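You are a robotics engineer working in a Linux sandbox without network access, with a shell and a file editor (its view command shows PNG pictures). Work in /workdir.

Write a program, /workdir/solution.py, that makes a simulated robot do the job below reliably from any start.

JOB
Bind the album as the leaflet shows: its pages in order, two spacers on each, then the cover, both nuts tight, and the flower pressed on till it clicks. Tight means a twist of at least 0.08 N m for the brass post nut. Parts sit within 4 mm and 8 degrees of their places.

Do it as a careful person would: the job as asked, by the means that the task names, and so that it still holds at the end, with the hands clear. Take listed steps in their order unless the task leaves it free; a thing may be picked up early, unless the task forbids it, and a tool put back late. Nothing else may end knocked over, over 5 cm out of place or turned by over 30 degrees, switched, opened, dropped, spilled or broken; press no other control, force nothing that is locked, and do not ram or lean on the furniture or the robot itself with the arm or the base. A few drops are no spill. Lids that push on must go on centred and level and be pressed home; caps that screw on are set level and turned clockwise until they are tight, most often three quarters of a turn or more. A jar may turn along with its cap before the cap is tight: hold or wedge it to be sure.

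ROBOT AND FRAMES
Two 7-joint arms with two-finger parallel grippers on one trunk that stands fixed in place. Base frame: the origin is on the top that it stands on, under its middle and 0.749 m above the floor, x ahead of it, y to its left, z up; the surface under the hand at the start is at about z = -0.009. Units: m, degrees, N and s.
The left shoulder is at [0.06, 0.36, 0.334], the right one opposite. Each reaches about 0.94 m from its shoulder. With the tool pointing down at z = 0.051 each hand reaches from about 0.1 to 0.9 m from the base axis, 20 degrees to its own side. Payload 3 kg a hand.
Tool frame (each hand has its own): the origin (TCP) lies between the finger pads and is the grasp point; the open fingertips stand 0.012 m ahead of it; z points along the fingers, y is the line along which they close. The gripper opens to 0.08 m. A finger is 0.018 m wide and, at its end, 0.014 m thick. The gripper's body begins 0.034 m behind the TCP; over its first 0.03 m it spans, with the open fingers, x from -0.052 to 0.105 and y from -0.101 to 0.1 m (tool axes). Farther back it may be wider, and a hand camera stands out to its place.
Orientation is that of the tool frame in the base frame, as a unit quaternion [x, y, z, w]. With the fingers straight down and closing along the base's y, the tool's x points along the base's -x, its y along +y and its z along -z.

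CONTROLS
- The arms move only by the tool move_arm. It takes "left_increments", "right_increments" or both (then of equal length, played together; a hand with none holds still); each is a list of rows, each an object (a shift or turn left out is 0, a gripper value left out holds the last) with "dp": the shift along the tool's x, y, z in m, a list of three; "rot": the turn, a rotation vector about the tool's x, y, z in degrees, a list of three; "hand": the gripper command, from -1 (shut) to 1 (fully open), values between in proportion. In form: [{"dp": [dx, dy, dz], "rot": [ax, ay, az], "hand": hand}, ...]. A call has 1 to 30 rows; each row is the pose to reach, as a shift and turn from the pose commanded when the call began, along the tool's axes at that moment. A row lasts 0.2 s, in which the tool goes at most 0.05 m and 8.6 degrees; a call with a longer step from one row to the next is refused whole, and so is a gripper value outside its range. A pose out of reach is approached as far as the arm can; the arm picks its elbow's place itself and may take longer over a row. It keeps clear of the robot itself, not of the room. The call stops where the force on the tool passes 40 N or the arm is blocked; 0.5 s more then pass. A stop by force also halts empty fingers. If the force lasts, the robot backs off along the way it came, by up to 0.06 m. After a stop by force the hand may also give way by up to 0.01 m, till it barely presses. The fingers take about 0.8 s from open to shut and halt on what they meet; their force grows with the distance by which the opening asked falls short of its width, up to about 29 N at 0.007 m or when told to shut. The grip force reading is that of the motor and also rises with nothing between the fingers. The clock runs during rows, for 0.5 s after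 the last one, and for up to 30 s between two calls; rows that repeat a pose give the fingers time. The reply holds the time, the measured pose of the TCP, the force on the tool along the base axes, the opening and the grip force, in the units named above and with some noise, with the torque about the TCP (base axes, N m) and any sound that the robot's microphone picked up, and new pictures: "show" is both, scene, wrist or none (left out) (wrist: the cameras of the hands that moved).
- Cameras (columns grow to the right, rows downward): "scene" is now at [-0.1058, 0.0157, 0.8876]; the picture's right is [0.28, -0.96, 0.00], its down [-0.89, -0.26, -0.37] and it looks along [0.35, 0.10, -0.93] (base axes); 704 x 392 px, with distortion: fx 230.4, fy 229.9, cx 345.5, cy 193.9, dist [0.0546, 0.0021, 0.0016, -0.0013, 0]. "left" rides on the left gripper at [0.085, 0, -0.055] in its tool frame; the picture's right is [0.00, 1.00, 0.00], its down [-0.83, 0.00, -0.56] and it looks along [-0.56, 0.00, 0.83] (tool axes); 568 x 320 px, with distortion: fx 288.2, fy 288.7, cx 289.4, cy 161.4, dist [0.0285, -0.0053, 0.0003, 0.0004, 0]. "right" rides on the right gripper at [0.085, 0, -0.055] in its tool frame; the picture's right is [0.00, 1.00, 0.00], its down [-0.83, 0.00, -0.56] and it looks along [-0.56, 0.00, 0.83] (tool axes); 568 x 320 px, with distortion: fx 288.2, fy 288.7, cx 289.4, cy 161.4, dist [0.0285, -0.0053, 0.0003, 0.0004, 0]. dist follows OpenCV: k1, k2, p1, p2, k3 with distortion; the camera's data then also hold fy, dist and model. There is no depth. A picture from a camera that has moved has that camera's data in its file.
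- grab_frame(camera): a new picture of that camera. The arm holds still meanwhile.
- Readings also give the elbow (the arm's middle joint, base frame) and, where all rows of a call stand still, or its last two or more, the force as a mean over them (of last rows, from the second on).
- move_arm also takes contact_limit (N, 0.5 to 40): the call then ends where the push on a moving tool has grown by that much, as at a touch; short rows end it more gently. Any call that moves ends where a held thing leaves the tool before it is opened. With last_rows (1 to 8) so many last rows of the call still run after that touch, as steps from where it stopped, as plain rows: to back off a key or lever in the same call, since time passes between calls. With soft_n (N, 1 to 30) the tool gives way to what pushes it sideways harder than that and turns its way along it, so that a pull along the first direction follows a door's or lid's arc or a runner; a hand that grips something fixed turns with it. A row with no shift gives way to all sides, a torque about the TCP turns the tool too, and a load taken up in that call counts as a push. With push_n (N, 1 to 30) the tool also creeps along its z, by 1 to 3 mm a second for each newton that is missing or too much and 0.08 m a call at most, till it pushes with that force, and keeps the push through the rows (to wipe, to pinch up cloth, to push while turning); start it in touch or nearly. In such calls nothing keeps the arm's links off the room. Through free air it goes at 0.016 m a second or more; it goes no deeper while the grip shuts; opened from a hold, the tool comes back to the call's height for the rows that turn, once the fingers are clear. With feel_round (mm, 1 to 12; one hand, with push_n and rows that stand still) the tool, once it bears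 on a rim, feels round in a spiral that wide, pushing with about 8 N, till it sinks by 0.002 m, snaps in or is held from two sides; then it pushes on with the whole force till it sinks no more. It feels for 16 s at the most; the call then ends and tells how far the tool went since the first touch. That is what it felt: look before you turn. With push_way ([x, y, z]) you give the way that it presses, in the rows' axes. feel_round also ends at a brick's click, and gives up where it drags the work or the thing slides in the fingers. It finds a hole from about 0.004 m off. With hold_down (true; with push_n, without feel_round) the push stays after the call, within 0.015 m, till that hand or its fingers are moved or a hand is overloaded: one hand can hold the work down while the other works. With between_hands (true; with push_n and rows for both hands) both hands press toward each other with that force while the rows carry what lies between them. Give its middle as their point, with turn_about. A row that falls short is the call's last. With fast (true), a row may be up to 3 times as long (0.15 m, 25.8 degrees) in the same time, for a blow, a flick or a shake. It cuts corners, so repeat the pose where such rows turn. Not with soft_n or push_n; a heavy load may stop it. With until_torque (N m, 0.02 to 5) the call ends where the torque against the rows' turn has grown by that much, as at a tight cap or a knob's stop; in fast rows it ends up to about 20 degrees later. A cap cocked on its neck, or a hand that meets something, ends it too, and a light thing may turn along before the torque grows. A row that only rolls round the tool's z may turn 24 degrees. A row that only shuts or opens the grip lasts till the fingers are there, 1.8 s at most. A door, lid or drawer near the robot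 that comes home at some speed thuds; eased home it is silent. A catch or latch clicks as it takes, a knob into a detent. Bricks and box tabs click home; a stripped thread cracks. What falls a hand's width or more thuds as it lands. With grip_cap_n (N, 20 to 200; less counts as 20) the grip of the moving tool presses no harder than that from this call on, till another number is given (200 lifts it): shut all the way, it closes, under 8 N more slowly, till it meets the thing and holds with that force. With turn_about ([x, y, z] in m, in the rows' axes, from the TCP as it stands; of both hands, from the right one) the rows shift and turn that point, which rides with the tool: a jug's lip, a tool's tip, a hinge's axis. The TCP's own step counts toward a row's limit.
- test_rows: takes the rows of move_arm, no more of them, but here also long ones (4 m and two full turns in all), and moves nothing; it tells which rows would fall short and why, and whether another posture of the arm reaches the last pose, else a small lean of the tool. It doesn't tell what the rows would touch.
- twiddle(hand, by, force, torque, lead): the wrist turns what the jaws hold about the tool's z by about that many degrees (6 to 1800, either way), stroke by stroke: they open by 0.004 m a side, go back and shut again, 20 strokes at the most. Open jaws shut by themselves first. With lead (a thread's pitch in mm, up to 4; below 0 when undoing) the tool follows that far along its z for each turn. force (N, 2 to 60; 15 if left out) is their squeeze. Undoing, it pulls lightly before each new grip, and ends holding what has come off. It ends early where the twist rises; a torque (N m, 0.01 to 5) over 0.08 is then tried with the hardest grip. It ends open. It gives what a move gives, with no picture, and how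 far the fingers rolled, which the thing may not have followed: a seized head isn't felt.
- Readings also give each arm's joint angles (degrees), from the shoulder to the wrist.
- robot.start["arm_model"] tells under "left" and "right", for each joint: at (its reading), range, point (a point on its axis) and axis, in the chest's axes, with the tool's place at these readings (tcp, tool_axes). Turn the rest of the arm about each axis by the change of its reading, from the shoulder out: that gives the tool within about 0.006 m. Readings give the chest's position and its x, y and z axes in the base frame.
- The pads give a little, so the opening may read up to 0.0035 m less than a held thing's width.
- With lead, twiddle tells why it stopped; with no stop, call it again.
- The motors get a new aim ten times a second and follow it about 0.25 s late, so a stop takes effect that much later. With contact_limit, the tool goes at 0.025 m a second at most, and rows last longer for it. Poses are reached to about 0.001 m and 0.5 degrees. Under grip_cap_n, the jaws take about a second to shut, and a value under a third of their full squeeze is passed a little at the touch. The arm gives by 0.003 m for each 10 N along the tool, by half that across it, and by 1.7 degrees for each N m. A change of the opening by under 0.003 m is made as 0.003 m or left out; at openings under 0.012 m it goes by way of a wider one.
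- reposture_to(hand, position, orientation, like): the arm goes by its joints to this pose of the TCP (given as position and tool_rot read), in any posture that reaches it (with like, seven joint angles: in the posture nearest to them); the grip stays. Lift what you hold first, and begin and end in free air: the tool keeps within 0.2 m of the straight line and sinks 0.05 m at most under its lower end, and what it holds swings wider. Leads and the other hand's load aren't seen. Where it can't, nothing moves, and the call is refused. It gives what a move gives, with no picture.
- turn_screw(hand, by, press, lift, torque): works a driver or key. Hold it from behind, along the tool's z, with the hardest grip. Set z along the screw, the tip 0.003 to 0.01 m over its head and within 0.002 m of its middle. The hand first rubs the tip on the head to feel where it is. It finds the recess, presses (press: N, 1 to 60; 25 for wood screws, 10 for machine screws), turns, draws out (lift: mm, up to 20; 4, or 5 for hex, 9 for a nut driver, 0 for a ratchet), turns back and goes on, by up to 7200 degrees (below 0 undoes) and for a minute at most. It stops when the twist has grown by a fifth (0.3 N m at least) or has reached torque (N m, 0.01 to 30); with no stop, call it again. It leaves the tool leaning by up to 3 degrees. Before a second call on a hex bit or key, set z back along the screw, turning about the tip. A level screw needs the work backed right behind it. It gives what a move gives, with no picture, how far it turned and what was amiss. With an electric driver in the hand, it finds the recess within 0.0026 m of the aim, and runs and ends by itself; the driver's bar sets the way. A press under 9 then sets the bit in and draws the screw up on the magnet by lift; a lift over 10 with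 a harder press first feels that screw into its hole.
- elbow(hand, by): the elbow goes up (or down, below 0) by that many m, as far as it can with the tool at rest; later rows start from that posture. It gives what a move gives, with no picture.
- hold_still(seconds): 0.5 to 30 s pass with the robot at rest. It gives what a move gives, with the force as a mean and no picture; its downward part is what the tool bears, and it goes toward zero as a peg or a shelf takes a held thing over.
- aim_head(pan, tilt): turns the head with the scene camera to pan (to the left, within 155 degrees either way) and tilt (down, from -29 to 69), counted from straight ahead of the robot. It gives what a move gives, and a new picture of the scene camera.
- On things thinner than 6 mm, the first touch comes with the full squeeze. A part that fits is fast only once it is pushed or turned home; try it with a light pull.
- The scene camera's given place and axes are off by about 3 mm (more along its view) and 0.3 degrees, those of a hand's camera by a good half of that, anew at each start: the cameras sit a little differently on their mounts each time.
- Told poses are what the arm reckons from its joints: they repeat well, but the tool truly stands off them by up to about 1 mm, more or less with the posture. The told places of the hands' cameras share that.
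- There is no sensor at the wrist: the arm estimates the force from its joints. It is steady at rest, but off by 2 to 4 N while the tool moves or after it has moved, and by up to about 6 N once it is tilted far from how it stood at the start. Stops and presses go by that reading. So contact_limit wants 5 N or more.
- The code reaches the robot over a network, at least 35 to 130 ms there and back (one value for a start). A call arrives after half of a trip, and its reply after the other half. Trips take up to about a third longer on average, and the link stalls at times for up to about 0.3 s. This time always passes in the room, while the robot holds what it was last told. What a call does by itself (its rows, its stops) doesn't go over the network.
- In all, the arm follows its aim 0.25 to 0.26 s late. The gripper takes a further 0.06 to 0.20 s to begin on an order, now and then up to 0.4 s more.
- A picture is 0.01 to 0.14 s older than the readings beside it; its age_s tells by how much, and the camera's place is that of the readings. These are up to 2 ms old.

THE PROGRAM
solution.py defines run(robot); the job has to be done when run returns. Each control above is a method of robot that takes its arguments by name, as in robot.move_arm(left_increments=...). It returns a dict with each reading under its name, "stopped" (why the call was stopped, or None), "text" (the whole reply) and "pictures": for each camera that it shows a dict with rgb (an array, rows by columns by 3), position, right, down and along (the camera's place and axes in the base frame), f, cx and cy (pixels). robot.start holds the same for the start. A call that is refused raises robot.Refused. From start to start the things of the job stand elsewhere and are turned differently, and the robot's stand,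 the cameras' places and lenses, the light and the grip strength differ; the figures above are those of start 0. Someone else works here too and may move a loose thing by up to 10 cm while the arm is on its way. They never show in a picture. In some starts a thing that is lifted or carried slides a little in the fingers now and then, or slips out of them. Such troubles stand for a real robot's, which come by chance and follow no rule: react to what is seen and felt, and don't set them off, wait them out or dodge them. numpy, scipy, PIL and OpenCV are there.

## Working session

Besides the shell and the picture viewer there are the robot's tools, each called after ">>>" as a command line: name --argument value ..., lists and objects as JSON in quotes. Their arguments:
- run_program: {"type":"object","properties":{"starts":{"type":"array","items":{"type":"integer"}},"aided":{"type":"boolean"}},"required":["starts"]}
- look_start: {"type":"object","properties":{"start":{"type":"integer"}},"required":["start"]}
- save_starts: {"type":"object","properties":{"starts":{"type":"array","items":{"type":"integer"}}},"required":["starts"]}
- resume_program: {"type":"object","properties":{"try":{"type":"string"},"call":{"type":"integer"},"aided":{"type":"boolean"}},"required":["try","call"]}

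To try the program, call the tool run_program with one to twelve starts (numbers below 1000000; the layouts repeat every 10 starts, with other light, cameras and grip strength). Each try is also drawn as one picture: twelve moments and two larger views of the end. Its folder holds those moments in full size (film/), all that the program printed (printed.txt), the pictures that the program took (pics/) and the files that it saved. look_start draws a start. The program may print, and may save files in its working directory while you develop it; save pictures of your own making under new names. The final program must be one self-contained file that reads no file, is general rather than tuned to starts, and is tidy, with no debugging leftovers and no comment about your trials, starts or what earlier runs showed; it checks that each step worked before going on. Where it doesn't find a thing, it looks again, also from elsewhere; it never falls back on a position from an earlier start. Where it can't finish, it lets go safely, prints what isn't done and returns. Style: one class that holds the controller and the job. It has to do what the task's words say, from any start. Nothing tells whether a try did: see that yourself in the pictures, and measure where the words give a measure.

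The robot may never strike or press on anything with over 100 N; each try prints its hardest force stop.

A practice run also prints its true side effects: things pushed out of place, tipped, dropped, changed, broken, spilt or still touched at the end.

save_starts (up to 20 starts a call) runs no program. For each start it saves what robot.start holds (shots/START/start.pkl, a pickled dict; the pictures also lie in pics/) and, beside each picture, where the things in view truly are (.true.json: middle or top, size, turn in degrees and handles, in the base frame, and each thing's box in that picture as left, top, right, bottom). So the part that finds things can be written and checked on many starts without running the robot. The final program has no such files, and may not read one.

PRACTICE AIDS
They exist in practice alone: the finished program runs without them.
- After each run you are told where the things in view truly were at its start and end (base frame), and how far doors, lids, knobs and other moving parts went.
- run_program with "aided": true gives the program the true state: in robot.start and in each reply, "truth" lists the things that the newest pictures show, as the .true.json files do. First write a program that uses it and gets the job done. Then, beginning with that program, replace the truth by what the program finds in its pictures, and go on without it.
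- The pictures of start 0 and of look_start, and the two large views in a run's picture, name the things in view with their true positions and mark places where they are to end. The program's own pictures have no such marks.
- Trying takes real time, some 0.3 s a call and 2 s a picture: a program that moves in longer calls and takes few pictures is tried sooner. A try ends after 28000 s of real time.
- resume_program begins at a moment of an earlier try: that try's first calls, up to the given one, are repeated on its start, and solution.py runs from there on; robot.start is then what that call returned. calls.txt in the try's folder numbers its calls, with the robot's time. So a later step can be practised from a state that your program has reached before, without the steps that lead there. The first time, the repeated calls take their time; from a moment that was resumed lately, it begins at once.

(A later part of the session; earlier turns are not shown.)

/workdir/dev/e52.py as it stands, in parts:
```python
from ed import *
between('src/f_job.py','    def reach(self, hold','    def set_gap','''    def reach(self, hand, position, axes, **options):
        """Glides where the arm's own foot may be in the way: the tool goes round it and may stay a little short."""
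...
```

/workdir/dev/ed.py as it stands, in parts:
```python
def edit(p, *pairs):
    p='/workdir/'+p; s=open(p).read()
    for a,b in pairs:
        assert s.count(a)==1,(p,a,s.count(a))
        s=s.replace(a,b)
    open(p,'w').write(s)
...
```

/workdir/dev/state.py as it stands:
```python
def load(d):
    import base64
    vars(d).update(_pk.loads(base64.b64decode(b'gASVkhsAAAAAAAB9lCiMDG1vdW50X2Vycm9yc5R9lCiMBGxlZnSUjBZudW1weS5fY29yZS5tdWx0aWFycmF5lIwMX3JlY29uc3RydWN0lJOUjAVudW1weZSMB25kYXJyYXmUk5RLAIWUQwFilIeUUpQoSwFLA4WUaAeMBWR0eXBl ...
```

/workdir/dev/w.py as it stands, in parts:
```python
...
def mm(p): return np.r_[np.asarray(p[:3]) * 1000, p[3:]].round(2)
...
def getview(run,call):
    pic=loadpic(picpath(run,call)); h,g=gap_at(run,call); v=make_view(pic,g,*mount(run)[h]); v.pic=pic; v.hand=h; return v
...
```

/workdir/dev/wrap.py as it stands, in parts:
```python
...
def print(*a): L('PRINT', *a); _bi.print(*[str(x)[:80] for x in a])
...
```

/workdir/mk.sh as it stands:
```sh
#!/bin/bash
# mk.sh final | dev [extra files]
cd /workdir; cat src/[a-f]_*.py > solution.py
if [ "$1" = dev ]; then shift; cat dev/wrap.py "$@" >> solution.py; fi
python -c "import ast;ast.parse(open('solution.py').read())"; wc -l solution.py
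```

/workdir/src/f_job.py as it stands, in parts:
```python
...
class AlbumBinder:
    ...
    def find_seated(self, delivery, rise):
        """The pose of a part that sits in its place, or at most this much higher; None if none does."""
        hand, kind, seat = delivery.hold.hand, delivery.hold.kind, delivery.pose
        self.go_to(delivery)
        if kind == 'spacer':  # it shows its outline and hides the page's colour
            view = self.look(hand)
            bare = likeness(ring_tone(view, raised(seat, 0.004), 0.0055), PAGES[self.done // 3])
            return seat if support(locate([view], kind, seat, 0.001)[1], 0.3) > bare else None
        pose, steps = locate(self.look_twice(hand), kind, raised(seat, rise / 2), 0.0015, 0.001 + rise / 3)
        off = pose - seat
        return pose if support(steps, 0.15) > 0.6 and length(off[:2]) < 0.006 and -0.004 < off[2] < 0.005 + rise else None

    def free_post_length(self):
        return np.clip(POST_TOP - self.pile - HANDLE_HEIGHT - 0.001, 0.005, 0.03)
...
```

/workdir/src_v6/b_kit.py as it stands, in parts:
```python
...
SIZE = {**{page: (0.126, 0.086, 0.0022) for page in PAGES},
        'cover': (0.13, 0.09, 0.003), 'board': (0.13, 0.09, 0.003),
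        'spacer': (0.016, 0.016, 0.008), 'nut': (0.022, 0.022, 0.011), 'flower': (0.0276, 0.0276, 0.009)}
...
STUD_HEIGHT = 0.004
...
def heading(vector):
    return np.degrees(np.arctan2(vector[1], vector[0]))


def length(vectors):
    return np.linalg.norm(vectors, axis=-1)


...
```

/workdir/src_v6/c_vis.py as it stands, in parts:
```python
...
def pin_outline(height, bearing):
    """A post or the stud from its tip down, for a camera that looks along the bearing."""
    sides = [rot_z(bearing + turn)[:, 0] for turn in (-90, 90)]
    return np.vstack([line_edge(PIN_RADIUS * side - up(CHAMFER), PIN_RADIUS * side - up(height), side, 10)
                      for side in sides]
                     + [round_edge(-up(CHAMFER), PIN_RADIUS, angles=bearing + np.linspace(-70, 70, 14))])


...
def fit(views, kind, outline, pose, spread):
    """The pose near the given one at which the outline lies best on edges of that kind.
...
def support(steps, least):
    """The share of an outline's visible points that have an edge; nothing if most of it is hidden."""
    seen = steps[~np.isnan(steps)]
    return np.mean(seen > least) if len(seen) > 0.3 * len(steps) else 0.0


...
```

```bash
cd /workdir && sed -n 1,334p src/c_vis.py
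```

```text
# ---------------------------------------------------------------------------- outlines
# An outline has one row for each point: its place (3), the normal that points away from the
# thing's colour (3), and how much lower the edge is seen where that side faces the camera.

def line_edge(start, end, normal, count, drop=0.0):
    return np.c_[np.linspace(start, end, count + 2)[1:-1], np.tile([*normal, drop], (count, 1))]


def box_edge(rectangle, z, drop=0.0, sense=1):
    x0, x1, y0, y1 = rectangle
    along, across = int((x1 - x0) / 0.004), int((y1 - y0) / 0.004)
    return np.vstack([line_edge((x0, y0, z), (x1, y0, z), (0, -sense, 0), along, drop),
                      line_edge((x0, y1, z), (x1, y1, z), (0, sense, 0), along, drop),
                      line_edge((x0, y0, z), (x0, y1, z), (-sense, 0, 0), across, drop),
                      line_edge((x1, y0, z), (x1, y1, z), (sense, 0, 0), across, drop)])


def round_edge(middle, radius, drop=0.0, sense=1, angles=range(0, 360, 12)):
    outward = rot_z(np.array(angles, float))[:, :, 0]
    return np.c_[middle + radius * outward, sense * outward, np.full(len(outward), drop)]


def outline_of(kind):
    long, wide, high = SIZE[kind]
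    if part_of(kind) == 'flower':
        petals = [round_edge(rot_z(petal) @ (long / 2 - PETAL_RADIUS, 0, high), PETAL_RADIUS, high,
                             angles=range(petal - 60, petal + 61, 30)) for petal in range(0, 360, 60)]
        heart = round_edge(up(high), HEART_RADIUS, sense=-1, angles=range(0, 360, 20))
        return np.vstack(petals if kind in UPTURNED else petals + [heart])
    if kind in ROUND:
        return round_edge(up(high), long / 2, high)
    edges = [box_edge((-long / 2, long / 2, -wide / 2, wide / 2), high, high)]
    if kind in SHEETS:
        edges += [round_edge(hole + up(high), HOLE_RADIUS, high, -1, range(0, 360, 30)) for hole in HOLES]
    if kind in PAGES:
        edges += [box_edge(PHOTO, high, sense=-1), box_edge(CAPTION, high, sense=-1)]
    return np.vstack(edges)


def outline_in(view, kind, pose):
    """The outline of a thing near this pose. That of a part on its edge depends on where it is seen from."""
    if kind not in EDGEWISE:
        return outline_of(kind)
    thick, wide, _ = SIZE[kind]
    if part_of(kind) == 'flower':  # only its upper rim is lit
        rim = box_edge((-thick / 2, thick / 2, -0.45 * wide, 0.45 * wide), 0)
        rim[:, 2] = 0.85 * wide - 1.4 * rim[:, 1] ** 2 / wide
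        return rim
    ray = (view.position - on(pose, up(wide / 2))) @ axes_of(pose)
    radial = round_edge(up(0), 1)[:, :3] @ rot_y(90)
    axial = np.outer(-np.sign(ray[0] * radial @ ray), (1, 0, 0))
    normals = np.cross(ray, np.cross(radial + axial, ray))
    return np.c_[(radial + up(1)) * wide / 2 + axial * thick / 2, normals / length(normals)[:, None], 0 * radial[:, 0]]


def leaflet_outline():
    wide, deep, high = LEAFLET
    side, foot, rise = np.array([wide / 2, 0, 0]), np.array([0, -deep / 2, 0]), np.array([0, LEAFLET_RUN, high])
    return np.vstack([line_edge(foot - side, foot + side, -rise / length(rise), 24),
                      line_edge(foot + rise - side, foot + rise + side, rise / length(rise), 24),
                      line_edge(foot - side, foot + rise - side, (-1, 0, 0), 18),
                      line_edge(foot + side, foot + rise + side, (1, 0, 0), 18)])


def fingertip_outline():
    """The far and the inner edge of each dark pad of the open gripper, in the tool frame."""
    return np.vstack([edge for side in (-1, 1) for edge in (
        line_edge((0.0085, 0.041 * side, 0.0095), (0.0085, 0.049 * side, 0.0095), (0.65, 0, 0.76), 6),
        line_edge((-0.0037, 0.04 * side, 0.0125), (-0.0057, 0.04 * side, 0.0095), (0, -side, 0), 6))])


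def pin_outline(height, bearing):
    """A post or the stud from its tip down, for a camera that looks along the bearing."""
    sides = [rot_z(bearing + turn)[:, 0] for turn in (-90, 90)]
    return np.vstack([line_edge(PIN_RADIUS * side - up(CHAMFER), PIN_RADIUS * side - up(height), side, 10)
                      for side in sides]
                     + [round_edge(-up(CHAMFER), PIN_RADIUS, angles=bearing + np.linspace(-70, 70, 14))])


# ---------------------------------------------------------------------------- pictures

CAMERA_PLACE = np.array([0.0852, 0, -0.0554])
CAMERA_AXES = np.array([(0, 1, 0), (-0.827, 0, -0.5622), (-0.5622, 0, 0.827)])
FINGER = np.array([(x, y, z) for x in (-0.011, 0.011)
                   for y, z in ((-0.001, 0.012), (0.015, 0.012), (-0.001, -0.01), (0.031, -0.026), (0.01, -0.034))])


def project(view, points):
    """The pixels of points; those far outside the field of view get (-1, -1)."""
    local = (np.asarray(points) - view.position).astype(np.float32) @ view.axes.T.astype(np.float32)
    depth = np.maximum(local[..., 2], 1e-3)
    x, y = local[..., 0] / depth, local[..., 1] / depth
    k1, k2, p1, p2, k3 = view.distortion
    r2 = np.minimum(x * x + y * y, 4)
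    gain = 1 + r2 * (k1 + r2 * (k2 + r2 * k3))
    pixels = np.stack([view.f * (x * gain + 2 * p1 * x * y + p2 * (r2 + 2 * x * x)) + view.cx,
                       view.fy * (y * gain + p1 * (r2 + 2 * y * y) + 2 * p2 * x * y) + view.cy], -1)
    return np.where((r2 < 4)[..., None], pixels, -1).astype(np.float32)


def sample(view, image, points):
    """The values of an image at a two-dimensional array of points; NaN where they aren't seen."""
    return cv2.remap(image, project(view, points), None, cv2.INTER_LINEAR, borderValue=(np.nan,) * 4)


def make_view(picture, gap=None, mount_error=(0, 0, 0), cast=1):
    """A picture as tones (log brightness, redness, yellowness), with its camera.

    For a hand's camera, gap is the opening of the fingers, which are blanked out."""
    rgb = (cv2.GaussianBlur(np.asarray(picture['rgb'], np.float32), (0, 0), 0.6) + 6) / cast
    mean = rgb.mean(2, keepdims=True)
    view = SimpleNamespace(
        tones=np.dstack([np.log(mean), np.diff(WOOD - rgb / mean)]),
        position=np.array(picture['position'], float),
        axes=np.array([picture['right'], picture['down'], picture['along']], float),
        f=picture['f'], fy=picture.get('fy', picture['f']), cx=picture['cx'], cy=picture['cy'],
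        distortion=[float(k) for k in picture.get('dist', [0] * 5)])
    view.tool_axes = view.axes.T @ CAMERA_AXES
    view.tcp = view.position - view.tool_axes @ CAMERA_PLACE
    view.position = view.position + view.tool_axes @ mount_error
    for side in (-1, 1) if gap is not None else ():
        corners = view.tcp + ((FINGER + (0, gap / 2, 0)) * (1, side, 1)) @ view.tool_axes.T
        cv2.fillConvexPoly(view.tones, cv2.convexHull(project(view, corners).round().astype(int)), (np.nan,) * 3)
    return view


def likeness(tones, kind):
    """An image that is higher on a thing of this kind than around it."""
    (light, red, yellow), kind = np.moveaxis(tones, -1, 0), part_of(kind)
    if kind in COLOURS:
        a, b = (float(c) for c in COLOURS[kind] / np.sum(np.square(COLOURS[kind])))
        return np.clip(a * red + b * yellow - np.abs(a * yellow - b * red), 0, 1)
    if kind == 'spacer':
        return 1.5 * np.minimum(red, 0.35) - light - 3 * np.maximum(np.abs(yellow) - 0.15, 0)
    if kind == 'nut':
        return 2 * np.maximum(yellow, 0) + 3 * np.maximum(light - GLARE, 0)
    if kind in ('flower', 'leaflet'):
        return light - 3 * np.hypot(red + 0.08, yellow + 0.16)
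    if kind == 'finger':
        return -np.exp(light) / 250
    return 0.7 * tones  # for things that shine or lie in deep shade: every change counts


def contrasts(view, image, outline, poses, reach):
    """For each pose and each point of an outline, the image just inside less the image just outside."""
    turn = axes_of(poses).transpose(0, 2, 1)
    points, normals = poses[:, None, :3] + outline[:, :3] @ turn, outline[:, 3:6] @ turn
    facing = np.sum(normals * (view.position - points), -1) > 0
    points = points - (facing * outline[:, 6])[..., None] * turn[:, None, 2]
    step = sample(view, image, points - reach * normals) - sample(view, image, points + reach * normals)
    return length(step) if image.ndim == 3 else step


def fit(views, kind, outline, pose, spread):
    """The pose near the given one at which the outline lies best on edges of that kind.

    Each view may have an outline of its own. Also gives the contrast that is found at each of their points."""
    images = [likeness(view.tones, kind) for view in views]
    outlines = np.broadcast_to(outline, (len(views), *np.shape(outline)[-2:]))
    pixel = np.mean([length(pose[:3] - view.position) / view.f for view in views])

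    def steps(poses, reach):
        return np.hstack([contrasts(*one, poses, reach) for one in zip(views, images, outlines)])

    dice = np.random.default_rng(0)
    lever = np.radians(length(outlines[..., :2]).max()) / 2
    scatter = np.diag(np.square(np.pad(spread, (0, 6 - len(spread)))))
    for _ in range(14):
        poses = dice.multivariate_normal(pose, scatter, 250, check_valid='ignore')
        doubt = np.max(np.sqrt(np.diag(scatter)) * (1, 1, 0.5, lever, lever, lever))
        edges = np.tanh(2 * steps(poses, np.clip(doubt, 1.2 * pixel, 8 * pixel)))
        usual = np.nansum(edges, 0) / np.maximum(np.isfinite(edges).sum(0), 1)
        score = np.where(np.isnan(edges), usual, edges).sum(1)
        best = poses[np.argsort(-score)[:25]]
        scatter = 0.7 * (best - pose).T @ (best - pose) / len(best) + 0.3 * scatter
        pose = best.mean(0)
    return pose, steps(pose[None], 2 * pixel)[0]


def support(steps, least):
    """The share of an outline's visible points that have an edge; nothing if most of it is hidden."""
    seen = steps[~np.isnan(steps)]
    return np.mean(seen > least) if len(seen) > 0.3 * len(steps) else 0.0


def top_view(view, z, cell):
    """The level plane at height z that a camera sees steeply enough: its points and their tones."""
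    reach = 1.7 * (view.position[2] - z)
    steps = np.arange(-reach, reach, cell)
    points = np.stack(np.meshgrid(view.position[0] + steps, view.position[1] + steps, z), -1)[:, :, 0]
    tones = sample(view, view.tones, points)
    tones[length(points[..., :2] - view.position[:2]) > reach] = np.nan
    x, y, wide, high = cv2.boundingRect(np.isfinite(tones[..., 0]).astype(np.uint8))
    return points[y:y + high + 1, x:x + wide + 1], tones[y:y + high + 1, x:x + wide + 1]


def peaks(image, apart, least, most):
    """Rows and columns of the highest local peaks of an image."""
    image = image.copy()
    for _ in range(most):
        _, value, _, (column, row) = cv2.minMaxLoc(image)
        if value < least:
            return
        yield row, column
        cv2.circle(image, (column, row), int(apart), least - 1, -1)


def sheet_stencil(kind, yaw, cell, half):
    """Weights that add up to 1 on a sheet's colour and to -1 where it can't be."""
    steps = np.arange(-half, half + 1) * cell
    x, y, _ = np.moveaxis(np.stack(np.meshgrid(steps, steps, 0), -1)[:, :, 0] @ rot_z(yaw), -1, 0)

    def within(x0, x1, y0, y1, rim=0.0):
        return (x > x0 - rim) & (x < x1 + rim) & (y > y0 - rim) & (y < y1 + rim)

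    long, wide, _ = SIZE[kind]
    border = (-long / 2, long / 2, -wide / 2, wide / 2)
    coloured, plain = within(*border), [within(*border, 0.009) & ~within(*border)]
    if kind in PAGES:
        plain.append(within(*CAPTION) | within(*CHIP))
        coloured &= ~within(*PHOTO)
    elif kind == 'cover':
        plain.append(within(*LABEL))
    coloured &= ~plain[-1]
    return (coloured / coloured.sum() - np.mean([part / part.sum() for part in plain], 0)).astype(np.float32)


def find_sheets(view, kinds, z):
    """Yields (kind, pose, score) for the sheets of these kinds that seem to lie at height z."""
    cell, half, room = 0.003, 31, 50
    points, tones = top_view(view, z + SIZE['cover'][2], cell)
    for kind in kinds:
        image = np.pad(np.nan_to_num(np.clip(2.5 * likeness(tones, kind) - 0.4, 0, 1), nan=0.2), room,
                       constant_values=0.2)
        for row, column in peaks(cv2.blur(image, (25, 25))[room:-room, room:-room], 25, 0.25, 3):
            patch = image[row:row + 2 * room + 1, column:column + 2 * room + 1]
            matches = {yaw: cv2.minMaxLoc(cv2.matchTemplate(patch, sheet_stencil(kind, yaw, cell, half), cv2.TM_CCORR))
                       for yaw in range(-180, 180, 6)}
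            yaw = max(matches, key=lambda turn: matches[turn][1])
            _, match, _, corner = matches[yaw]
            if match < 0.35:
                continue
            rough = level(np.r_[points[row, column, :2] + (np.array(corner) + half - room) * cell, z], yaw)
            pose, score = judge(view, kind, rough)
            yield kind, pose, match * score


def locate(views, kind, rough, doubt, height_doubt=0.0):
    """Fits the outline of a thing whose tilt is known."""
    turn = 5 if kind in EDGEWISE else {'spacer': 0, 'nut': 0, 'flower': 15}.get(part_of(kind), 2.5)
    return fit(views, kind, [outline_in(view, kind, rough) for view in views], rough, (doubt, doubt, height_doubt, turn))


def ring_tone(view, pose, radius):
    """The usual tone on a ring around a pose."""
    tones = sample(view, view.tones, on(pose, round_edge(up(0), radius)[None, :, :3]))[0]
    return np.nanmedian(tones, 0) if np.isfinite(tones).any() else tones[0]


def judge(view, kind, rough, doubt=0.002, any_face=False):
    """The pose of a thing near a rough one, and how much it looks like its kind there (0 to 1)."""
    pose, steps = locate([view], kind, rough, doubt)
    if part_of(kind) not in SMALL_PARTS or not support(steps, 0.1):
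        return pose, support(steps, 0.1)
    _, wide, high = SIZE[kind]
    middle, radius = (raised(pose, high / 2), 0.2 * wide) if kind in EDGEWISE else (raised(pose, high), 0.33 * wide)
    light, red, yellow = face = ring_tone(view, middle, radius)
    coloured = {'spacer': -0.1 < red < 0.6 and -0.3 < yellow < 0.25 and light < 4.9,
                'nut': -0.2 < red < 0.7 and likeness(face, 'nut') > 0.3,
                'flower': -0.25 < red < 0.15 and -0.35 < yellow < 0.05}[part_of(kind)]
    spot = ring_tone(view, middle, 0.001) - face  # a hole, nothing, or the flower's heart
    marked = any_face or {'spacer': spot[0] < 0.5, 'nut': all(abs(spot - (0.05, 0, 0.02)) < 0.15),
                          'flower': spot[2] > 0.12}.get(kind, True)
    return pose, (coloured and marked) * support(steps, max(0.12, 0.3 * np.nanmedian(steps)))


def find_small_parts(view, z, possible, any_face):
    """Yields (kind, pose, score) for the small parts that seem to lie at height z, where that is possible."""
    cell = 0.002
    points, tones = top_view(view, z + 0.005, cell)
    for kind in SMALL_PARTS:
        image = likeness(tones, kind)
        image = np.nan_to_num(image, nan=np.nanmedian(image))
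        radius = SIZE[kind][0] / 2 / cell
        blurred = cv2.GaussianBlur(image, (0, 0), radius / 2.5)
        around = [np.roll(blurred, np.round(2 * radius * rot_z(turn)[:2, 0]).astype(int), (0, 1))
                  for turn in range(0, 360, 30)]
        for row, column in peaks(blurred - np.sort(around, 0)[-2], 2 * radius, 0.12, 40):
            rough = level(np.r_[points[row, column, :2], z])
            if possible(rough[:3]):
                yield kind, *judge(view, kind, rough, any_face=any_face)


def merged(found):
    """One thing for each group of sightings at the same place, the surest first."""
    things = []
    for kind, pose, score in sorted((one for one in found if one[2] > 0.35), key=lambda one: -one[2]):
        same = [thing for thing in things if thing.kind == kind and length((thing.pose - pose)[:2]) < 0.8 * SIZE[kind][1]]
        if same:
            same[0].score += score
        else:
            things.append(SimpleNamespace(kind=kind, pose=pose, score=score))
    return sorted(things, key=lambda thing: -thing.score)


def nearest_views(views, kind, pose):
    """The four nearest views that show most of a thing, and steeply enough."""
    points = on(pose, outline_of(part_of(kind))[:, :3] * (1 if kind in SHEETS else 2))
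    middle = points.mean(0)
    good = [view for view in views if np.isfinite(sample(view, view.tones, points[None])).mean() > 0.9
            and length((view.position - middle)[:2]) < 1.7 * (view.position - middle)[2]]
    return sorted(good, key=lambda view: length(view.position - middle))[:4]


def agreement(views, kind, rough):
    """The pose of a thing by the nearest views that show it, and how well they all bear it out."""
    views = nearest_views(views, kind, rough)
    if not views:
        return rough, 0.0
    if kind in SHEETS:
        pose, steps = fit(views, kind, outline_of(kind), rough, (0.004, 0.004, 0.006, 2, 5, 5))
        return pose, support(steps, 0.1)
    pose, _ = locate(views, kind, rough, 0.001, 0.001 * (len(views) > 1))
    doubts = 0.15 * (len(views) == 1) + 0.3 * max(0.7 - sharpness(views, kind, pose), 0)
    return pose, np.mean([judge(view, kind, pose, 0.0007)[1] for view in views]) - doubts


def sharpness(views, kind, pose):
    """How exactly the outline of a thing lies on edges in the nearest views (up to 1)."""
    edges = [contrasts(view, likeness(view.tones, kind), outline_in(view, kind, pose), pose[None],
                       length(pose[:3] - view.position) / view.f) for view in nearest_views(views, kind, pose)]
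    return np.nanmean(np.tanh(2 * np.array(edges or [0.0])))
```

```bash
cd /workdir && cat dev/w.py dev/ed.py; cat dev/mock.py
```

```text
import sys,time,glob,re,pickle
exec(''.join(open(f).read() for f in sorted(glob.glob('/workdir/src/[a-f]_*.py'))))
from u import picpath,gap_at,state,loadpic,bgr,grid
np.set_printoptions(suppress=True,linewidth=220,precision=3,legacy='1.25')
def mm(p): return np.r_[np.asarray(p[:3]) * 1000, p[3:]].round(2)
import functools
@functools.cache
def mount(run):
    L=open(f'/workdir/runs/{run.replace("_","_start")}/log.txt').readlines()
    l=[l for l in L if l.startswith('SURVEY cpu')][0]
    pics=[loadpic(picpath(run,c)) for c in map(int,re.findall(r'  #(\d+) grab_frame',''.join(L))[:12])]
    return {k:(v[:3]/1000,cast_of(pics[:6] if k=='left' else pics[6:])) for k,v in eval(l[l.index('{'):],{'array':np.array}).items()}
def getview(run,call):
    pic=loadpic(picpath(run,call)); h,g=gap_at(run,call); v=make_view(pic,g,*mount(run)[h]); v.pic=pic; v.hand=h; return v
def logged(run,what):
    out=[];n=0
    for l in open(f'/workdir/runs/{run.replace("_","_start")}/log.txt'):
        if m:=re.match(r'  #(\d+)',l): n=int(m.group(1))
        if l.startswith('   fit '+what):
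            p=np.array(re.search(r'\[(.*?)\]',l).group(1).split(),float); p[:3]/=1000; p=np.pad(p,(0,6-len(p))); out.append((n,p))
    return out
def crop(v,point,half=28,S=5,pts=(),gamma=.8):
    u,w=project(v,point).round().astype(int); im=cv2.copyMakeBorder(bgr(v.pic),half,half,half,half,0)[w:w+2*half,u:u+2*half]
    im=cv2.resize((255*(im/255.)**gamma).astype(np.uint8),None,fx=S,fy=S,interpolation=cv2.INTER_CUBIC)
    for P,c in zip(pts,[(0,0,255),(255,255,0),(255,0,255)]):
        for a,b in project(v,P): cv2.circle(im,(int((a-u+half+.5)*S),int((b-w+half+.5)*S)),1,c,-1)
    return im
def edit(p, *pairs):
    p='/workdir/'+p; s=open(p).read()
    for a,b in pairs:
        assert s.count(a)==1,(p,a,s.count(a))
        s=s.replace(a,b)
    open(p,'w').write(s)
def between(p, a, b, new):
    p='/workdir/'+p; s=open(p).read(); i=s.index(a); j=s.index(b,i) if b else len(s)
    open(p,'w').write(s[:i]+new+s[j:])
import sys,time,glob,pickle
exec(''.join(open(f).read() for f in sorted(glob.glob('/workdir/src/[a-f]_*.py'))))
import tv
np.set_printoptions(suppress=True,linewidth=220,precision=3,legacy='1.25')
class R:
    class Refused(Exception): pass
    start={}
def judge(view,kind,pose,doubt=0,any_face=0): return pose,1.0
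def find_pins(views,rough,tips,h): return rough
class Mock(AlbumBinder):
    def __init__(s,L,jit=0):
        AlbumBinder.__init__(s,R); s.q={h:PARKED for h in HANDS}; s.g={h:.08 for h in HANDS}; s.n=0; s.nrep=0; s.out=[]
        T=tv.truth(L); s.board=[p for k,p in T if k=='board'][0].astype(float)
        lf=[p for k,p in T if k=='leaflet']; lf=lf[0] if lf else shifted(s.board,(0,.25,0))
        lf=lf.copy(); lf[3]=wrap(lf[3]+90,90)-90
        s.room=MAST+surroundings(s.board,lf); s.things=[SimpleNamespace(kind=k,pose=p,score=1) for k,p in T if k not in('board','leaflet')]
        if L==9: s.things.append(SimpleNamespace(kind='flower',pose=level((.2,-.6,0)),score=1))
        s.reading={'text':'click','stopped':None}
    def joints(s,h): return s.q[h]
    def tool(s,h): o,a=link_frames(h,s.q[h]); return o[0,7],a[0,7]
    def gap(s,h): return s.g[h]
    def look(s,h): return None
    def unfold(s): pass
    def survey(s): pass
    def depth_below(s,a): return .006
    def find_seated(s,d,rise): s.go_to(d); s.look_twice(d.hold.hand); return d.pose
    def set_on(s,aim): s.clicked=True; s.carry(aim); return .006
    def confirm(s,views,kind,pose,doubt): s.kind=kind; return pose
    def touch_down(s,h,p,d=0): return p
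    def examine(s,v): return True
    def set_gap(s,h,g): s.g[h]=g or GRIPS[s.kind][0]-.001
    def command(s,c,**k):
        if c=='twiddle': s.out.append(str(s.q[k['hand']].round().astype(int))); return 'twist'
        s.nrep+=1; s.q[k['hand']]=np.array(k['like'])
    def glide(s,h,p,axes=None,step=0,**o):
        p0,a0=s.tool(h); axes=a0 if axes is None else axes; p=p.copy(); p[2]=max(p[2],.012)
        for x in np.linspace(p0,p,4)[1:]: s.q[h]=follow(h,s.q[h][None],x,axes)[0]
    def pick(s,way):
        s.out.append(f"{way.hold.kind[:3]}:{way.hold.hand[0]}{way.hold.turn if way.hold.turn else ''}{'/%d'%way.hold.lean if way.hold.lean else ''}({way.cost:.1f})"); AlbumBinder.pick(s,way)
    def set_down(s,w=None): s.out.append('>'); return AlbumBinder.set_down(s,w)
if __name__=='__main__':
  for L in map(int,sys.argv[1:]):
    t=time.time(); m=Mock(L); m.bind(); print('L',L,'cpu %.0f'%(time.time()-t),'rep',m.nrep,' '.join(m.out),flush=True)
```

```bash
cd /workdir/dev && cat > w49.py <<'E'
from w import *
for d in sorted(glob.glob('/workdir/runs/02[69]_start*')):
    run=d.split('/')[-1].replace('start','')
    L=open(d+'/log.txt').readlines()
    i=[k for k,l in enumerate(L) if l.startswith('ADD flower')]
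    if not i: continue
    g=[];prev=None
    for l in L[i[0]:]:
        if m:=re.match(r'  #(\d+) grab_frame',l): g.append(int(m.group(1)))
        if l.startswith('SET_ON'):
            a,b=[np.array(x.split(),float) for x in re.findall(r'\[(.*?)\]',prev)]
            rough=a-b; rough[:3]/=1000
            views=[getview(run,c) for c in g[-2:]]
            outl=[pin_outline(STUD_HEIGHT,heading(rough[:3]-v.position)-rough[3]) for v in views]
            out=[]
            for sp in ((.0015,.0015,.001,0),(.0025,.0025,.001,0),(.003,.003,.001,0)):
                p,s=fit(views,'any',outl,rough,sp); out.append(f'{mm(p-rough)[:3].round(1)} {support(s,.1):.2f}')
            p,s=fit(views,'any',outl,p,(.0007,.0007,.0007,0)); out.append(f'{mm(p-rough)[:3].round(1)} {support(s,.1):.2f}')
            print(run,g[-1],*out)
        if l.startswith('   fit flower') and 'LET_GO' in ''.join(L[L.index(l)-14:L.index(l)]) and float(re.search(r'\[(.*?)\]',l).group(1).split()[2])>40: print('    seated',l[l.index(' d '):][:30])
        prev=l
E
OMP_NUM_THREADS=1 python w49.py
```

```text
026_60 832 [1.7 2.6 0.2] 1.00 [1.7 2.6 0.2] 1.00 [1.7 2.6 0.2] 1.00 [1.7 2.6 0.2] 1.00
    seated  d [2.2  2.56 1.77 1.38 0.   0
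026_61 877 [-1.1  2.9  2.2] 1.00 [-1.1  2.9  2.2] 1.00 [-1.1  2.9  2.2] 1.00 [-1.1  2.9  2.1] 1.00
026_61 887 [-0.1  2.6  0.8] 1.00 [-0.1  2.6  0.8] 1.00 [-0.1  2.6  0.8] 1.00 [-0.1  2.6  0.8] 1.00
    seated  d [ 0.45  3.    1.6  -0.19  0
026_62 1257 [ 3.2 -0.2  0.8] 1.00 [ 3.2 -0.2  0.8] 1.00 [ 3.2 -0.2  0.8] 1.00 [ 3.2 -0.2  0.8] 1.00
    seated  d [ 5.44 -0.66  1.27  1.58  0
026_63 827 [3.  0.9 1.3] 1.00 [3.  0.9 1.2] 1.00 [3.  0.9 1.2] 1.00 [3.  0.9 1.3] 1.00
026_63 837 [2.9 1.1 0.9] 1.00 [2.9 1.1 0.9] 1.00 [2.9 1.1 0.9] 1.00 [2.9 1.1 0.9] 1.00
    seated  d [3.33 1.48 1.44 0.06 0.   0
026_67 804 [-2.   0.7 -0.1] 1.00 [-2.   0.7 -0.1] 1.00 [-2.   0.7 -0.1] 1.00 [-2.   0.7 -0.1] 1.00
    seated  d [-3.29  0.27  3.39 -1.62  0
026_69 816 [4.4 1.8 0.4] 1.00 [4.4 1.8 0.4] 1.00 [4.4 1.8 0.4] 1.00 [4.4 1.8 0.4] 1.00
    seated  d [4.35 2.18 1.95 1.54 0.   0
026_74 942 [ 4.9 -0.   1.9] 1.00 [ 4.9 -0.   1.9] 1.00 [ 4.9 -0.   1.8] 1.00 [4.9 0.  1.8] 1.00
    seated  d [5.68 0.15 1.9  0.9  0.   0
029_70 932 [3.8 2.5 0.4] 1.00 [3.8 2.5 0.4] 1.00 [3.8 2.5 0.4] 1.00 [3.8 2.5 0.4] 1.00
029_70 942 [4.4 2.4 0.9] 1.00 [4.4 2.4 0.9] 1.00 [4.4 2.4 0.9] 1.00 [4.4 2.4 0.9] 1.00
    seated  d [5.   2.   1.99 0.34 0.   0
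029_71 825 [-0.3  1.   1.2] 1.00 [-0.3  1.   1.2] 1.00 [-0.3  1.   1.2] 1.00 [-0.3  1.   1.1] 1.00
029_71 835 [-0.6  0.9  0.4] 1.00 [-0.6  0.9  0.4] 1.00 [-0.6  0.9  0.4] 1.00 [-0.6  0.9  0.4] 1.00
    seated  d [-0.89  0.91  1.67  2.77  0
029_73 815 [ 3.7 -0.3  0. ] 1.00 [ 3.8 -0.2  0. ] 1.00 [ 3.7 -0.3  0. ] 1.00 [ 3.7 -0.2  0. ] 1.00
    seated  d [ 2.4  -0.71  2.79 -2.15  0
029_75 1091 [ 2.2 -0.9  1.5] 1.00 [ 2.2 -0.9  1.5] 1.00 [ 2.2 -0.9  1.5] 1.00 [ 2.2 -0.9  1.5] 1.00
    seated  d [ 1.73 -0.25  2.79 -1.49  0
029_77 814 [1.2 0.7 0.6] 1.00 [1.3 0.7 0.6] 1.00 [1.2 0.7 0.6] 1.00 [1.2 0.7 0.6] 1.00
    seated  d [1.73 1.24 1.94 0.08 0.   0
029_79 1013 [1.7 0.2 0.5] 1.00 [1.7 0.2 0.6] 1.00 [1.7 0.2 0.5] 1.00 [1.8 0.2 0.6] 1.00
029_79 1023 [2.3 0.2 1.2] 1.00 [2.3 0.2 1.2] 1.00 [2.3 0.2 1.2] 1.00 [2.4 0.2 1.3] 1.00
    seated  d [ 2.22 -0.62  1.41  0.05  0
029_82 750 [4.1 0.8 1. ] 1.00 [4.1 0.8 1. ] 1.00 [4.1 0.8 1. ] 1.00 [4.1 0.8 1. ] 1.00
    seated  d [ 6.2   0.69  2.12 -0.79  0
029_84 996 [ 3.1  1.4 -0.4] 1.00 [ 3.1  1.4 -0.4] 1.00 [ 3.1  1.4 -0.4] 1.00 [ 3.1  1.4 -0.4] 1.00
    seated  d [1.96 0.66 2.49 0.18 0.   0
029_88 915 [0.4 1.  0.2] 1.00 [0.4 1.  0.2] 1.00 [0.4 1.  0.2] 1.00 [0.4 1.  0.2] 1.00
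    seated  d [-0.87  0.91  2.78  1.77  0
029_96 811 [1.6 1.9 0.5] 1.00 [1.6 1.9 0.5] 1.00 [1.6 1.9 0.5] 1.00 [1.6 1.9 0.5] 1.00
    seated  d [ 1.02  1.55  2.76 -1.54  0
029_98 974 [3.5 0.8 0.9] 1.00 [3.5 0.8 0.9] 1.00 [3.5 0.8 0.9] 1.00 [3.5 0.8 0.9] 1.00
029_98 984 [4.5 0.7 1. ] 1.00 [4.4 0.7 1. ] 1.00 [4.4 0.7 1. ] 1.00 [4.4 0.7 1. ] 1.00
029_98 994 [4.3 0.7 0.7] 1.00 [4.3 0.7 0.7] 1.00 [4.3 0.7 0.6] 1.00 [4.3 0.7 0.7] 1.00
029_98 1004 [4.5 0.6 0.6] 1.00 [4.5 0.6 0.6] 1.00 [4.5 0.6 0.6] 1.00 [4.4 0.6 0.6] 1.00
029_98 1014 [4.5 0.5 0.3] 1.00 [4.5 0.5 0.4] 1.00 [4.5 0.5 0.4] 1.00 [4.6 0.5 0.4] 1.00
029_98 1024 [5.  0.5 0.6] 1.00 [5.1 0.5 0.6] 1.00 [5.1 0.5 0.6] 1.00 [5.  0.5 0.6] 1.00
029_98 1034 [5.8 0.3 1.2] 1.00 [5.8 0.3 1.2] 1.00 [5.8 0.3 1.2] 1.00 [5.8 0.3 1.2] 1.00
029_98 1062 [5.9 0.1 1.4] 1.00 [5.9 0.1 1.5] 1.00 [5.9 0.1 1.5] 1.00 [5.9 0.1 1.5] 1.00
029_98 1072 [ 5.9 -0.3  0. ] 1.00 [ 5.9 -0.3  0. ] 1.00 [ 5.9 -0.3  0. ] 1.00 [ 5.9 -0.3  0.1] 1.00
    seated  d [ 5.41 -0.44  1.48 -2.08  0
```

```bash
cd /workdir && ls runs/029_start98 | grep -v state_; cat runs/029_start98/printed.txt | tail -5; ls shots/8 shots/8/pics; python - <<'E'
import json,glob
for f in sorted(glob.glob('/workdir/shots/8/pics/*.true.json'))[:3]:
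    d=json.load(open(f)); print(f)
    for t in (d if isinstance(d,list) else d.get('things',d)): 
        if 'spacer' not in str(t): print('  ',str(t)[:230])
E
```

```text
calls.txt
film
film.png
log.txt
pics
printed.txt
solution.py
Trouble with the pink page: the pink slipped out of the fingers
Trouble with the yellow page: the yellow is no longer where it was
Trouble with the far spacer on the yellow page: the spacer has slid in the finge
Trouble with the flower: it does not go on the stud
The album is bound.
shots/8:
pics
start.pkl

shots/8/pics:
000_left.json
000_left.png
000_left.true.json
000_right.json
000_right.png
000_right.true.json
000_scene.json
000_scene.png
000_scene.true.json
/workdir/shots/8/pics/000_left.true.json
   {'name': 'pink album page', 'centre': [0.482, 0.176, 0.005], 'size': [0.126, 0.086, 0.01], 'yaw': 55.0, 'tilt': 0, 'foot_top_z': [0.0, 0.01], 'box': [357, -1, 477, 57]}
   {'name': 'yellow album page', 'centre': [0.072, -0.156, 0.005], 'size': [0.126, 0.086, 0.01], 'yaw': 3.0, 'tilt': 0, 'foot_top_z': [0.0, 0.01]}
   {'name': 'green album page', 'centre': [0.383, -0.48, 0.005], 'size': [0.126, 0.086, 0.01], 'yaw': 155.0, 'tilt': 0, 'foot_top_z': [0.0, 0.01]}
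   {'name': 'blue album page', 'centre': [0.259, 0.082, 0.005], 'size': [0.126, 0.086, 0.01], 'yaw': 1.0, 'tilt': 0, 'foot_top_z': [0.0, 0.01]}
   {'name': 'orange album page', 'centre': [0.279, 0.288, 0.005], 'size': [0.126, 0.086, 0.01], 'yaw': 153.0, 'tilt': 0, 'foot_top_z': [0.0, 0.01]}
   {'name': 'teal front cover', 'centre': [0.36, -0.328, 0.005], 'size': [0.13, 0.09, 0.011], 'yaw': -9.0, 'tilt': 0, 'foot_top_z': [0.0, 0.011]}
   {'name': 'brass post nut', 'centre': [0.273, -0.556, 0.005], 'size': [0.022, 0.022, 0.011], 'yaw': -175.0, 'tilt': 0, 'foot_top_z': [0.0, 0.011]}
   {'name': 'white flower', 'centre': [0.393, -0.624, 0.004], 'size': [0.025, 0.025, 0.009], 'yaw': -59.0, 'tilt': 0, 'foot_top_z': [0.0, 0.009]}
   {'name': 'album leaflet', 'centre': [0.615, -0.165, 0.133], 'size': [0.42, 0.193, 0.265], 'yaw': -88.0, 'tilt': 0, 'foot_top_z': [0.0, 0.265], 'box': [-3, 10, 281, 326]}
   {'name': 'teal back board', 'centre': [0.342, -0.152, 0.037], 'size': [0.13, 0.09, 0.063], 'yaw': -88.0, 'tilt': 0, 'foot_top_z': [0.006, 0.069]}
/workdir/shots/8/pics/000_right.true.json
   {'name': 'pink album page', 'centre': [0.482, 0.176, 0.005], 'size': [0.126, 0.086, 0.01], 'yaw': 55.0, 'tilt': 0, 'foot_top_z': [0.0, 0.01]}
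   {'name': 'yellow album page', 'centre': [0.072, -0.156, 0.005], 'size': [0.126, 0.086, 0.01], 'yaw': 3.0, 'tilt': 0, 'foot_top_z': [0.0, 0.01]}
   {'name': 'green album page', 'centre': [0.383, -0.48, 0.005], 'size': [0.126, 0.086, 0.01], 'yaw': 155.0, 'tilt': 0, 'foot_top_z': [0.0, 0.01]}
   {'name': 'blue album page', 'centre': [0.259, 0.082, 0.005], 'size': [0.126, 0.086, 0.01], 'yaw': 1.0, 'tilt': 0, 'foot_top_z': [0.0, 0.01]}
   {'name': 'orange album page', 'centre': [0.279, 0.288, 0.005], 'size': [0.126, 0.086, 0.01], 'yaw': 153.0, 'tilt': 0, 'foot_top_z': [0.0, 0.01]}
   {'name': 'teal front cover', 'centre': [0.36, -0.328, 0.005], 'size': [0.13, 0.09, 0.011], 'yaw': -9.0, 'tilt': 0, 'foot_top_z': [0.0, 0.011]}
   {'name': 'brass post nut', 'centre': [0.273, -0.556, 0.005], 'size': [0.022, 0.022, 0.011], 'yaw': -175.0, 'tilt': 0, 'foot_top_z': [0.0, 0.011]}
   {'name': 'white flower', 'centre': [0.393, -0.624, 0.004], 'size': [0.025, 0.025, 0.009], 'yaw': -59.0, 'tilt': 0, 'foot_top_z': [0.0, 0.009]}
   {'name': 'album leaflet', 'centre': [0.615, -0.165, 0.133], 'size': [0.42, 0.193, 0.265], 'yaw': -88.0, 'tilt': 0, 'foot_top_z': [0.0, 0.265], 'box': [281, 28, 582, 310]}
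   {'name': 'teal back board', 'centre': [0.342, -0.152, 0.037], 'size': [0.13, 0.09, 0.063], 'yaw': -88.0, 'tilt': 0, 'foot_top_z': [0.006, 0.069]}
/workdir/shots/8/pics/000_scene.true.json
   {'name': 'pink album page', 'centre': [0.482, 0.176, 0.005], 'size': [0.126, 0.086, 0.01], 'yaw': 55.0, 'tilt': 0, 'foot_top_z': [0.0, 0.01], 'box': [226, 156, 267, 184]}
   {'name': 'yellow album page', 'centre': [0.072, -0.156, 0.005], 'size': [0.126, 0.086, 0.01], 'yaw': 3.0, 'tilt': 0, 'foot_top_z': [0.0, 0.01], 'box': [349, 224, 387, 269]}
   {'name': 'green album page', 'centre': [0.383, -0.48, 0.005], 'size': [0.126, 0.086, 0.01], 'yaw': 155.0, 'tilt': 0, 'foot_top_z': [0.0, 0.01], 'box': [406, 133, 429, 161]}
   {'name': 'blue album page', 'centre': [0.259, 0.082, 0.005], 'size': [0.126, 0.086, 0.01], 'yaw': 1.0, 'tilt': 0, 'foot_top_z': [0.0, 0.01], 'box': [269, 196, 302, 236]}
   {'name': 'orange album page', 'centre': [0.279, 0.288, 0.005], 'size': [0.126, 0.086, 0.01], 'yaw': 153.0, 'tilt': 0, 'foot_top_z': [0.0, 0.01], 'box': [203, 209, 241, 248]}
   {'name': 'teal front cover', 'centre': [0.36, -0.328, 0.005], 'size': [0.13, 0.09, 0.011], 'yaw': -9.0, 'tilt': 0, 'foot_top_z': [0.0, 0.011], 'box': [369, 146, 400, 178]}
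   {'name': 'brass post nut', 'centre': [0.273, -0.556, 0.005], 'size': [0.022, 0.022, 0.011], 'yaw': -175.0, 'tilt': 0, 'foot_top_z': [0.0, 0.011], 'box': [445, 160, 452, 167]}
   {'name': 'white flower', 'centre': [0.393, -0.624, 0.004], 'size': [0.025, 0.025, 0.009], 'yaw': -59.0, 'tilt': 0, 'foot_top_z': [0.0, 0.009], 'box': [446, 132, 454, 138]}
   {'name': 'album leaflet', 'centre': [0.615, -0.165, 0.133], 'size': [0.42, 0.193, 0.265], 'yaw': -88.0, 'tilt': 0, 'foot_top_z': [0.0, 0.265], 'box': [256, 43, 381, 154]}
   {'name': 'teal back board', 'centre': [0.342, -0.152, 0.037], 'size': [0.13, 0.09, 0.063], 'yaw': -88.0, 'tilt': 0, 'foot_top_z': [0.006, 0.069], 'box': [322, 162, 362, 192]}
```

```bash
cd /workdir/dev && python - <<'E'
from ed import *
edit('src/f_job.py',("""        off = pose - seat
        return pose if support(steps, 0.15) > 0.6 and length(off[:2]) < 0.006 and -0.004 < off[2] < 0.005 + rise else None
""","""        off = pose - seat
        in_place = length(off[:2]) < 0.4 * SIZE[kind][0] and -0.004 < off[2] < 0.005 + rise
        return pose if in_place and support(steps, 0.15) > 0.6 else None
"""))
E
sed -i 's/def touch_down(s,h,p,d=0): return p/def touch_down(s,h,p,d=0): s.touches.append(0); return p/' mock.py
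(OMP_NUM_THREADS=1 timeout 550 python mock.py 2 4 0 1 3 > /tmp/m1.txt 2>&1 &  OMP_NUM_THREADS=1 timeout 550 python mock.py 6 8 5 7 9 > /tmp/m2.txt 2>&1; wait); cat /tmp/m1.txt /tmp/m2.txt | cut -c1-520
```

```text
The album is bound.
L 2 cpu 51 rep 105 spa:r(0.9) > pin:l(0.9) spa:r(0.0) spa:r(0.0) yel:l/28(0.4) > yel:l(0.0) spa:r(0.1) spa:r(0.0) gre:l(0.2) spa:r(0.1) spa:r(0.0) blu:l60/28(0.4) > blu:l(0.0) spa:r(0.0) spa:r(2.7) ora:r(3.3) spa:l(0.0) > spa:r(0.0) spa:l/55(2.7) > spa:r(0.0) cov:l(0.3) nut:r(0.0) [  64   37    0  105    0   39 -182] [  64   37    0  104    0   38 -182] nut:l/-15(0.0) > nut:r(0.0) [  63   34    5  110   -5   36 -174] [  63   34    5  110   -5   36 -174] flo:l/-15(0.3) > flo:l(0.0)
The album is bound.
L 4 cpu 63 rep 108 spa:l/28(0.8) > pin:l(0.0) spa:r(0.0) spa:l/15(0.5) > spa:r(0.0) yel:l216/55(0.5) > yel:l(0.0) spa:l/55(3.6) > spa:l(0.0) spa:r(0.0) gre:l(0.0) spa:l(0.0) spa:r(0.0) blu:l(1.7) spa:l(0.2) spa:r(0.0) ora:l270/15(0.2) > ora:l(0.0) spa:r(0.4) spa:r(1.0) cov:l(0.0) nut:l/-15(0.4) > nut:l(0.0) [ 12   0   0 169   0  11 -78] [ 12   1   0 169   0  10 -78] nut:r/-25(1.3) > nut:r(0.0) [  36   56   41   86  -42   55 -180] [  36   56   41   86  -42   54 -180] flo:l(0.0) > flo:r(0.0)
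The album is bound.
L 0 cpu 56 rep 113 pin:l(0.0) spa:r(0.0) spa:r(1.6) yel:l288/55(1.5) > yel:l(0.0) spa:r(0.0) spa:r(0.0) gre:l(1.0) spa:r(0.0) spa:r(0.0) blu:l240/46(0.3) > blu:l(0.0) spa:r(0.0) spa:r/-15(0.5) > spa:r(0.0) ora:l90/15(0.2) > ora:l(0.0) spa:r/38(0.1) > spa:r(0.0) spa:l/38(0.2) > spa:r(0.0) cov:r(0.0) nut:r(0.0) [  69   29    0  118    0   32 -182] [  69   30    0  118    0   32 -182] nut:l(0.0) > nut:r(0.0) [  73   26    0  123    0   30 -178] [  73   27    0  123    0   30 -178] flo:r(2.2)
The album is bound.
L 1 cpu 63 rep 114 spa:r(0.7) > pin:l(0.0) spa:l(0.0) spa:r(0.1) yel:l(0.0) spa:l(1.5) spa:r(0.0) gre:r(0.0) > gre:l(0.0) spa:r(0.8) spa:r/28(0.1) > spa:l(0.0) blu:r210/-15(0.1) > blu:l(0.0) spa:r/28(0.3) > spa:r(0.0) spa:r/28(0.4) > spa:r(0.0) ora:l(0.3) spa:r/38(0.8) > spa:r(0.0) spa:r/28(2.6) > spa:r(0.6) cov:l(0.0) nut:l(0.0) [ 50  18   0 139   0  23 -19] [ 50  18   0 139   0  23 -19] nut:r/28(0.2) > nut:r(0.0) [  53   12    0  150    0   19 -188] [  53   13    0  149    0   18 -188] flo:r/-25(0.6) > flo:r(0.0)
The album is bound.
L 3 cpu 67 rep 123 pin:l(0.0) > pin:r(0.0) spa:r(0.0) spa:r(0.0) yel:l/28(0.3) > yel:r(0.0) spa:r(3.2) spa:r(0.0) gre:r(0.0) spa:r(1.4) spa:r(1.5) blu:l330(0.0) > blu:r(0.4) spa:r(3.1) spa:l/46(0.9) > spa:r(0.1) ora:l270(0.0) > ora:r(0.2) spa:r/-15(0.8) > spa:r(0.1) spa:l/38(2.7) > spa:r(0.1) cov:r(0.0) nut:l(0.0) [  11   -1    0  170    0   11 -110] [  11    0    0  170    0   10 -110] nut:l(0.0) > nut:r(0.0) [ 33  61  49  83 -50  59  34] [ 33  61  49  83 -50  59  34] flo:l/-25(0.6) > flo:r(0.0)
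The album is bound.
L 6 cpu 78 rep 86 spa:l(1.8) > pin:l270(0.0) > pin:l(0.0) spa:l(1.9) spa:l/28(2.9) > spa:l(0.0) yel:l216/46(0.5) > yel:l(0.0) spa:l(0.0) spa:l(0.0) gre:l(0.0) spa:l(0.0) spa:r(0.0) > spa:l(0.0) blu:l(0.0) spa:r/-15(0.8) > spa:l(0.0) spa:l/15(0.8) > spa:l(0.0) ora:l(2.4) spa:l/38(0.9) > spa:l(0.0) spa:l/55(1.4) > spa:l(0.0) cov:l(0.3) nut:l(0.0) [-21   3   0 164   0  13  42] [-21   4   0 163   0  12  43] nut:l(0.0) [ -24   -2    0  172    0   10 -116] [ -24   -1    0  172    0    9 -116] flo:l(0.0)
The album is bound.
L 8 cpu 82 rep 97 pin:l(0.0) spa:l(0.1) spa:l(0.2) yel:l(1.3) spa:l(0.8) spa:l(0.8) gre:r180/15(0.2) > gre:l(0.1) spa:l(1.6) spa:r/28(0.1) > spa:r(0.0) blu:l(0.0) spa:r/38(0.1) > spa:r(0.0) spa:r/38(0.2) > spa:r(0.0) ora:l180/38(0.4) > ora:l(0.0) spa:l/-15(0.9) > spa:l(0.3) spa:l/-15(1.0) > spa:l(0.3) cov:r/38(0.3) > cov:l(0.0) nut:r/15(0.1) > nut:r(0.0) [ 41   8   0 155   0  16 -27] [ 41   9   0 155   0  16 -27] nut:r/55(2.8) > nut:r(0.0) [ 46   4   0 162   0  14 -21] [ 46   5   0 162   0  13 -22] flo:r(0.0) > flo
The album is bound.
L 5 cpu 77 rep 84 spa:r(0.6) > pin:l(0.0) spa:l(0.0) spa:l(0.0) yel:l(0.0) spa:l(0.0) spa:r(0.0) gre:l(0.5) spa:l(2.2) spa:r/15(0.0) > spa:r(0.0) blu:l/38(0.3) > blu:l(0.0) spa:l/-15(0.5) > spa:l(0.0) spa:l/-15(0.4) > spa:l(0.4) ora:l(0.2) spa:r(3.6) spa:r/55(0.5) > spa:r(0.0) cov:l(0.0) nut:l(0.0) [ 49  16   0 142   0  22 -17] [ 49  17   0 142   0  21 -17] nut:r/38(0.2) > nut:r(0.0) [  54   13    0  147    0   20 -190] [  54   14    0  147    0   19 -190] flo:r(0.0)
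The album is bound.
L 7 cpu 63 rep 91 spa:r(0.0) > pin:l(0.0) spa:l(1.2) spa:r(0.0) yel:l216/51(0.4) > yel:l(0.0) spa:l(0.0) spa:r(0.2) gre:l(0.0) spa:l(0.0) spa:r(0.2) blu:l330/28(0.1) > blu:l(0.0) spa:l(0.2) spa:l/-15(0.5) > spa:r(0.0) ora:r/-15(0.8) > ora:r(0.0) spa:l/-15(0.8) > spa:l(0.6) spa:l/38(0.4) > spa:r(1.0) cov:l(0.3) nut:l(0.0) [ 29   0   0 168   0  12 -33] [ 29   1   0 168   0  10 -33] nut:r(1.4) [  67   31    0  114    0   34 -181] [  67   32    0  114    0   34 -181] flo:r(0.0)
The album is bound.
L 9 cpu 78 rep 109 spa:r(0.9) > pin:r90/-15(0.5) > pin:l(0.0) spa:l(1.8) spa:l(3.1) yel:l(0.0) spa:l/-15(1.7) > spa:l(0.0) spa:l(0.0) gre:r60(0.0) > gre:l(0.0) spa:r(0.0) spa:r(0.0) blu:r60(0.0) > blu:l(0.0) spa:l/-15(0.6) > spa:l(0.0) spa:r/28(0.4) > spa:r(0.0) ora:l(0.7) spa:r/28(0.1) > spa:r(0.0) spa:r/38(0.4) > spa:r(0.0) cov:r180(0.0) > cov:l(0.0) nut:r/28(0.4) > nut:r(0.0) [ 40   5   0 161   0  14 -29] [ 40   6   0 161   0  13 -29] nut:r/28(1.0) > nut:r(0.0) [ 45   0   0 168   0  12 -24] [ 45   2   0 168   0 
```

```bash
cd /workdir && rm -rf src_v7 && cp -r src src_v7 && ./mk.sh dev
```

```text
1639 solution.py
```

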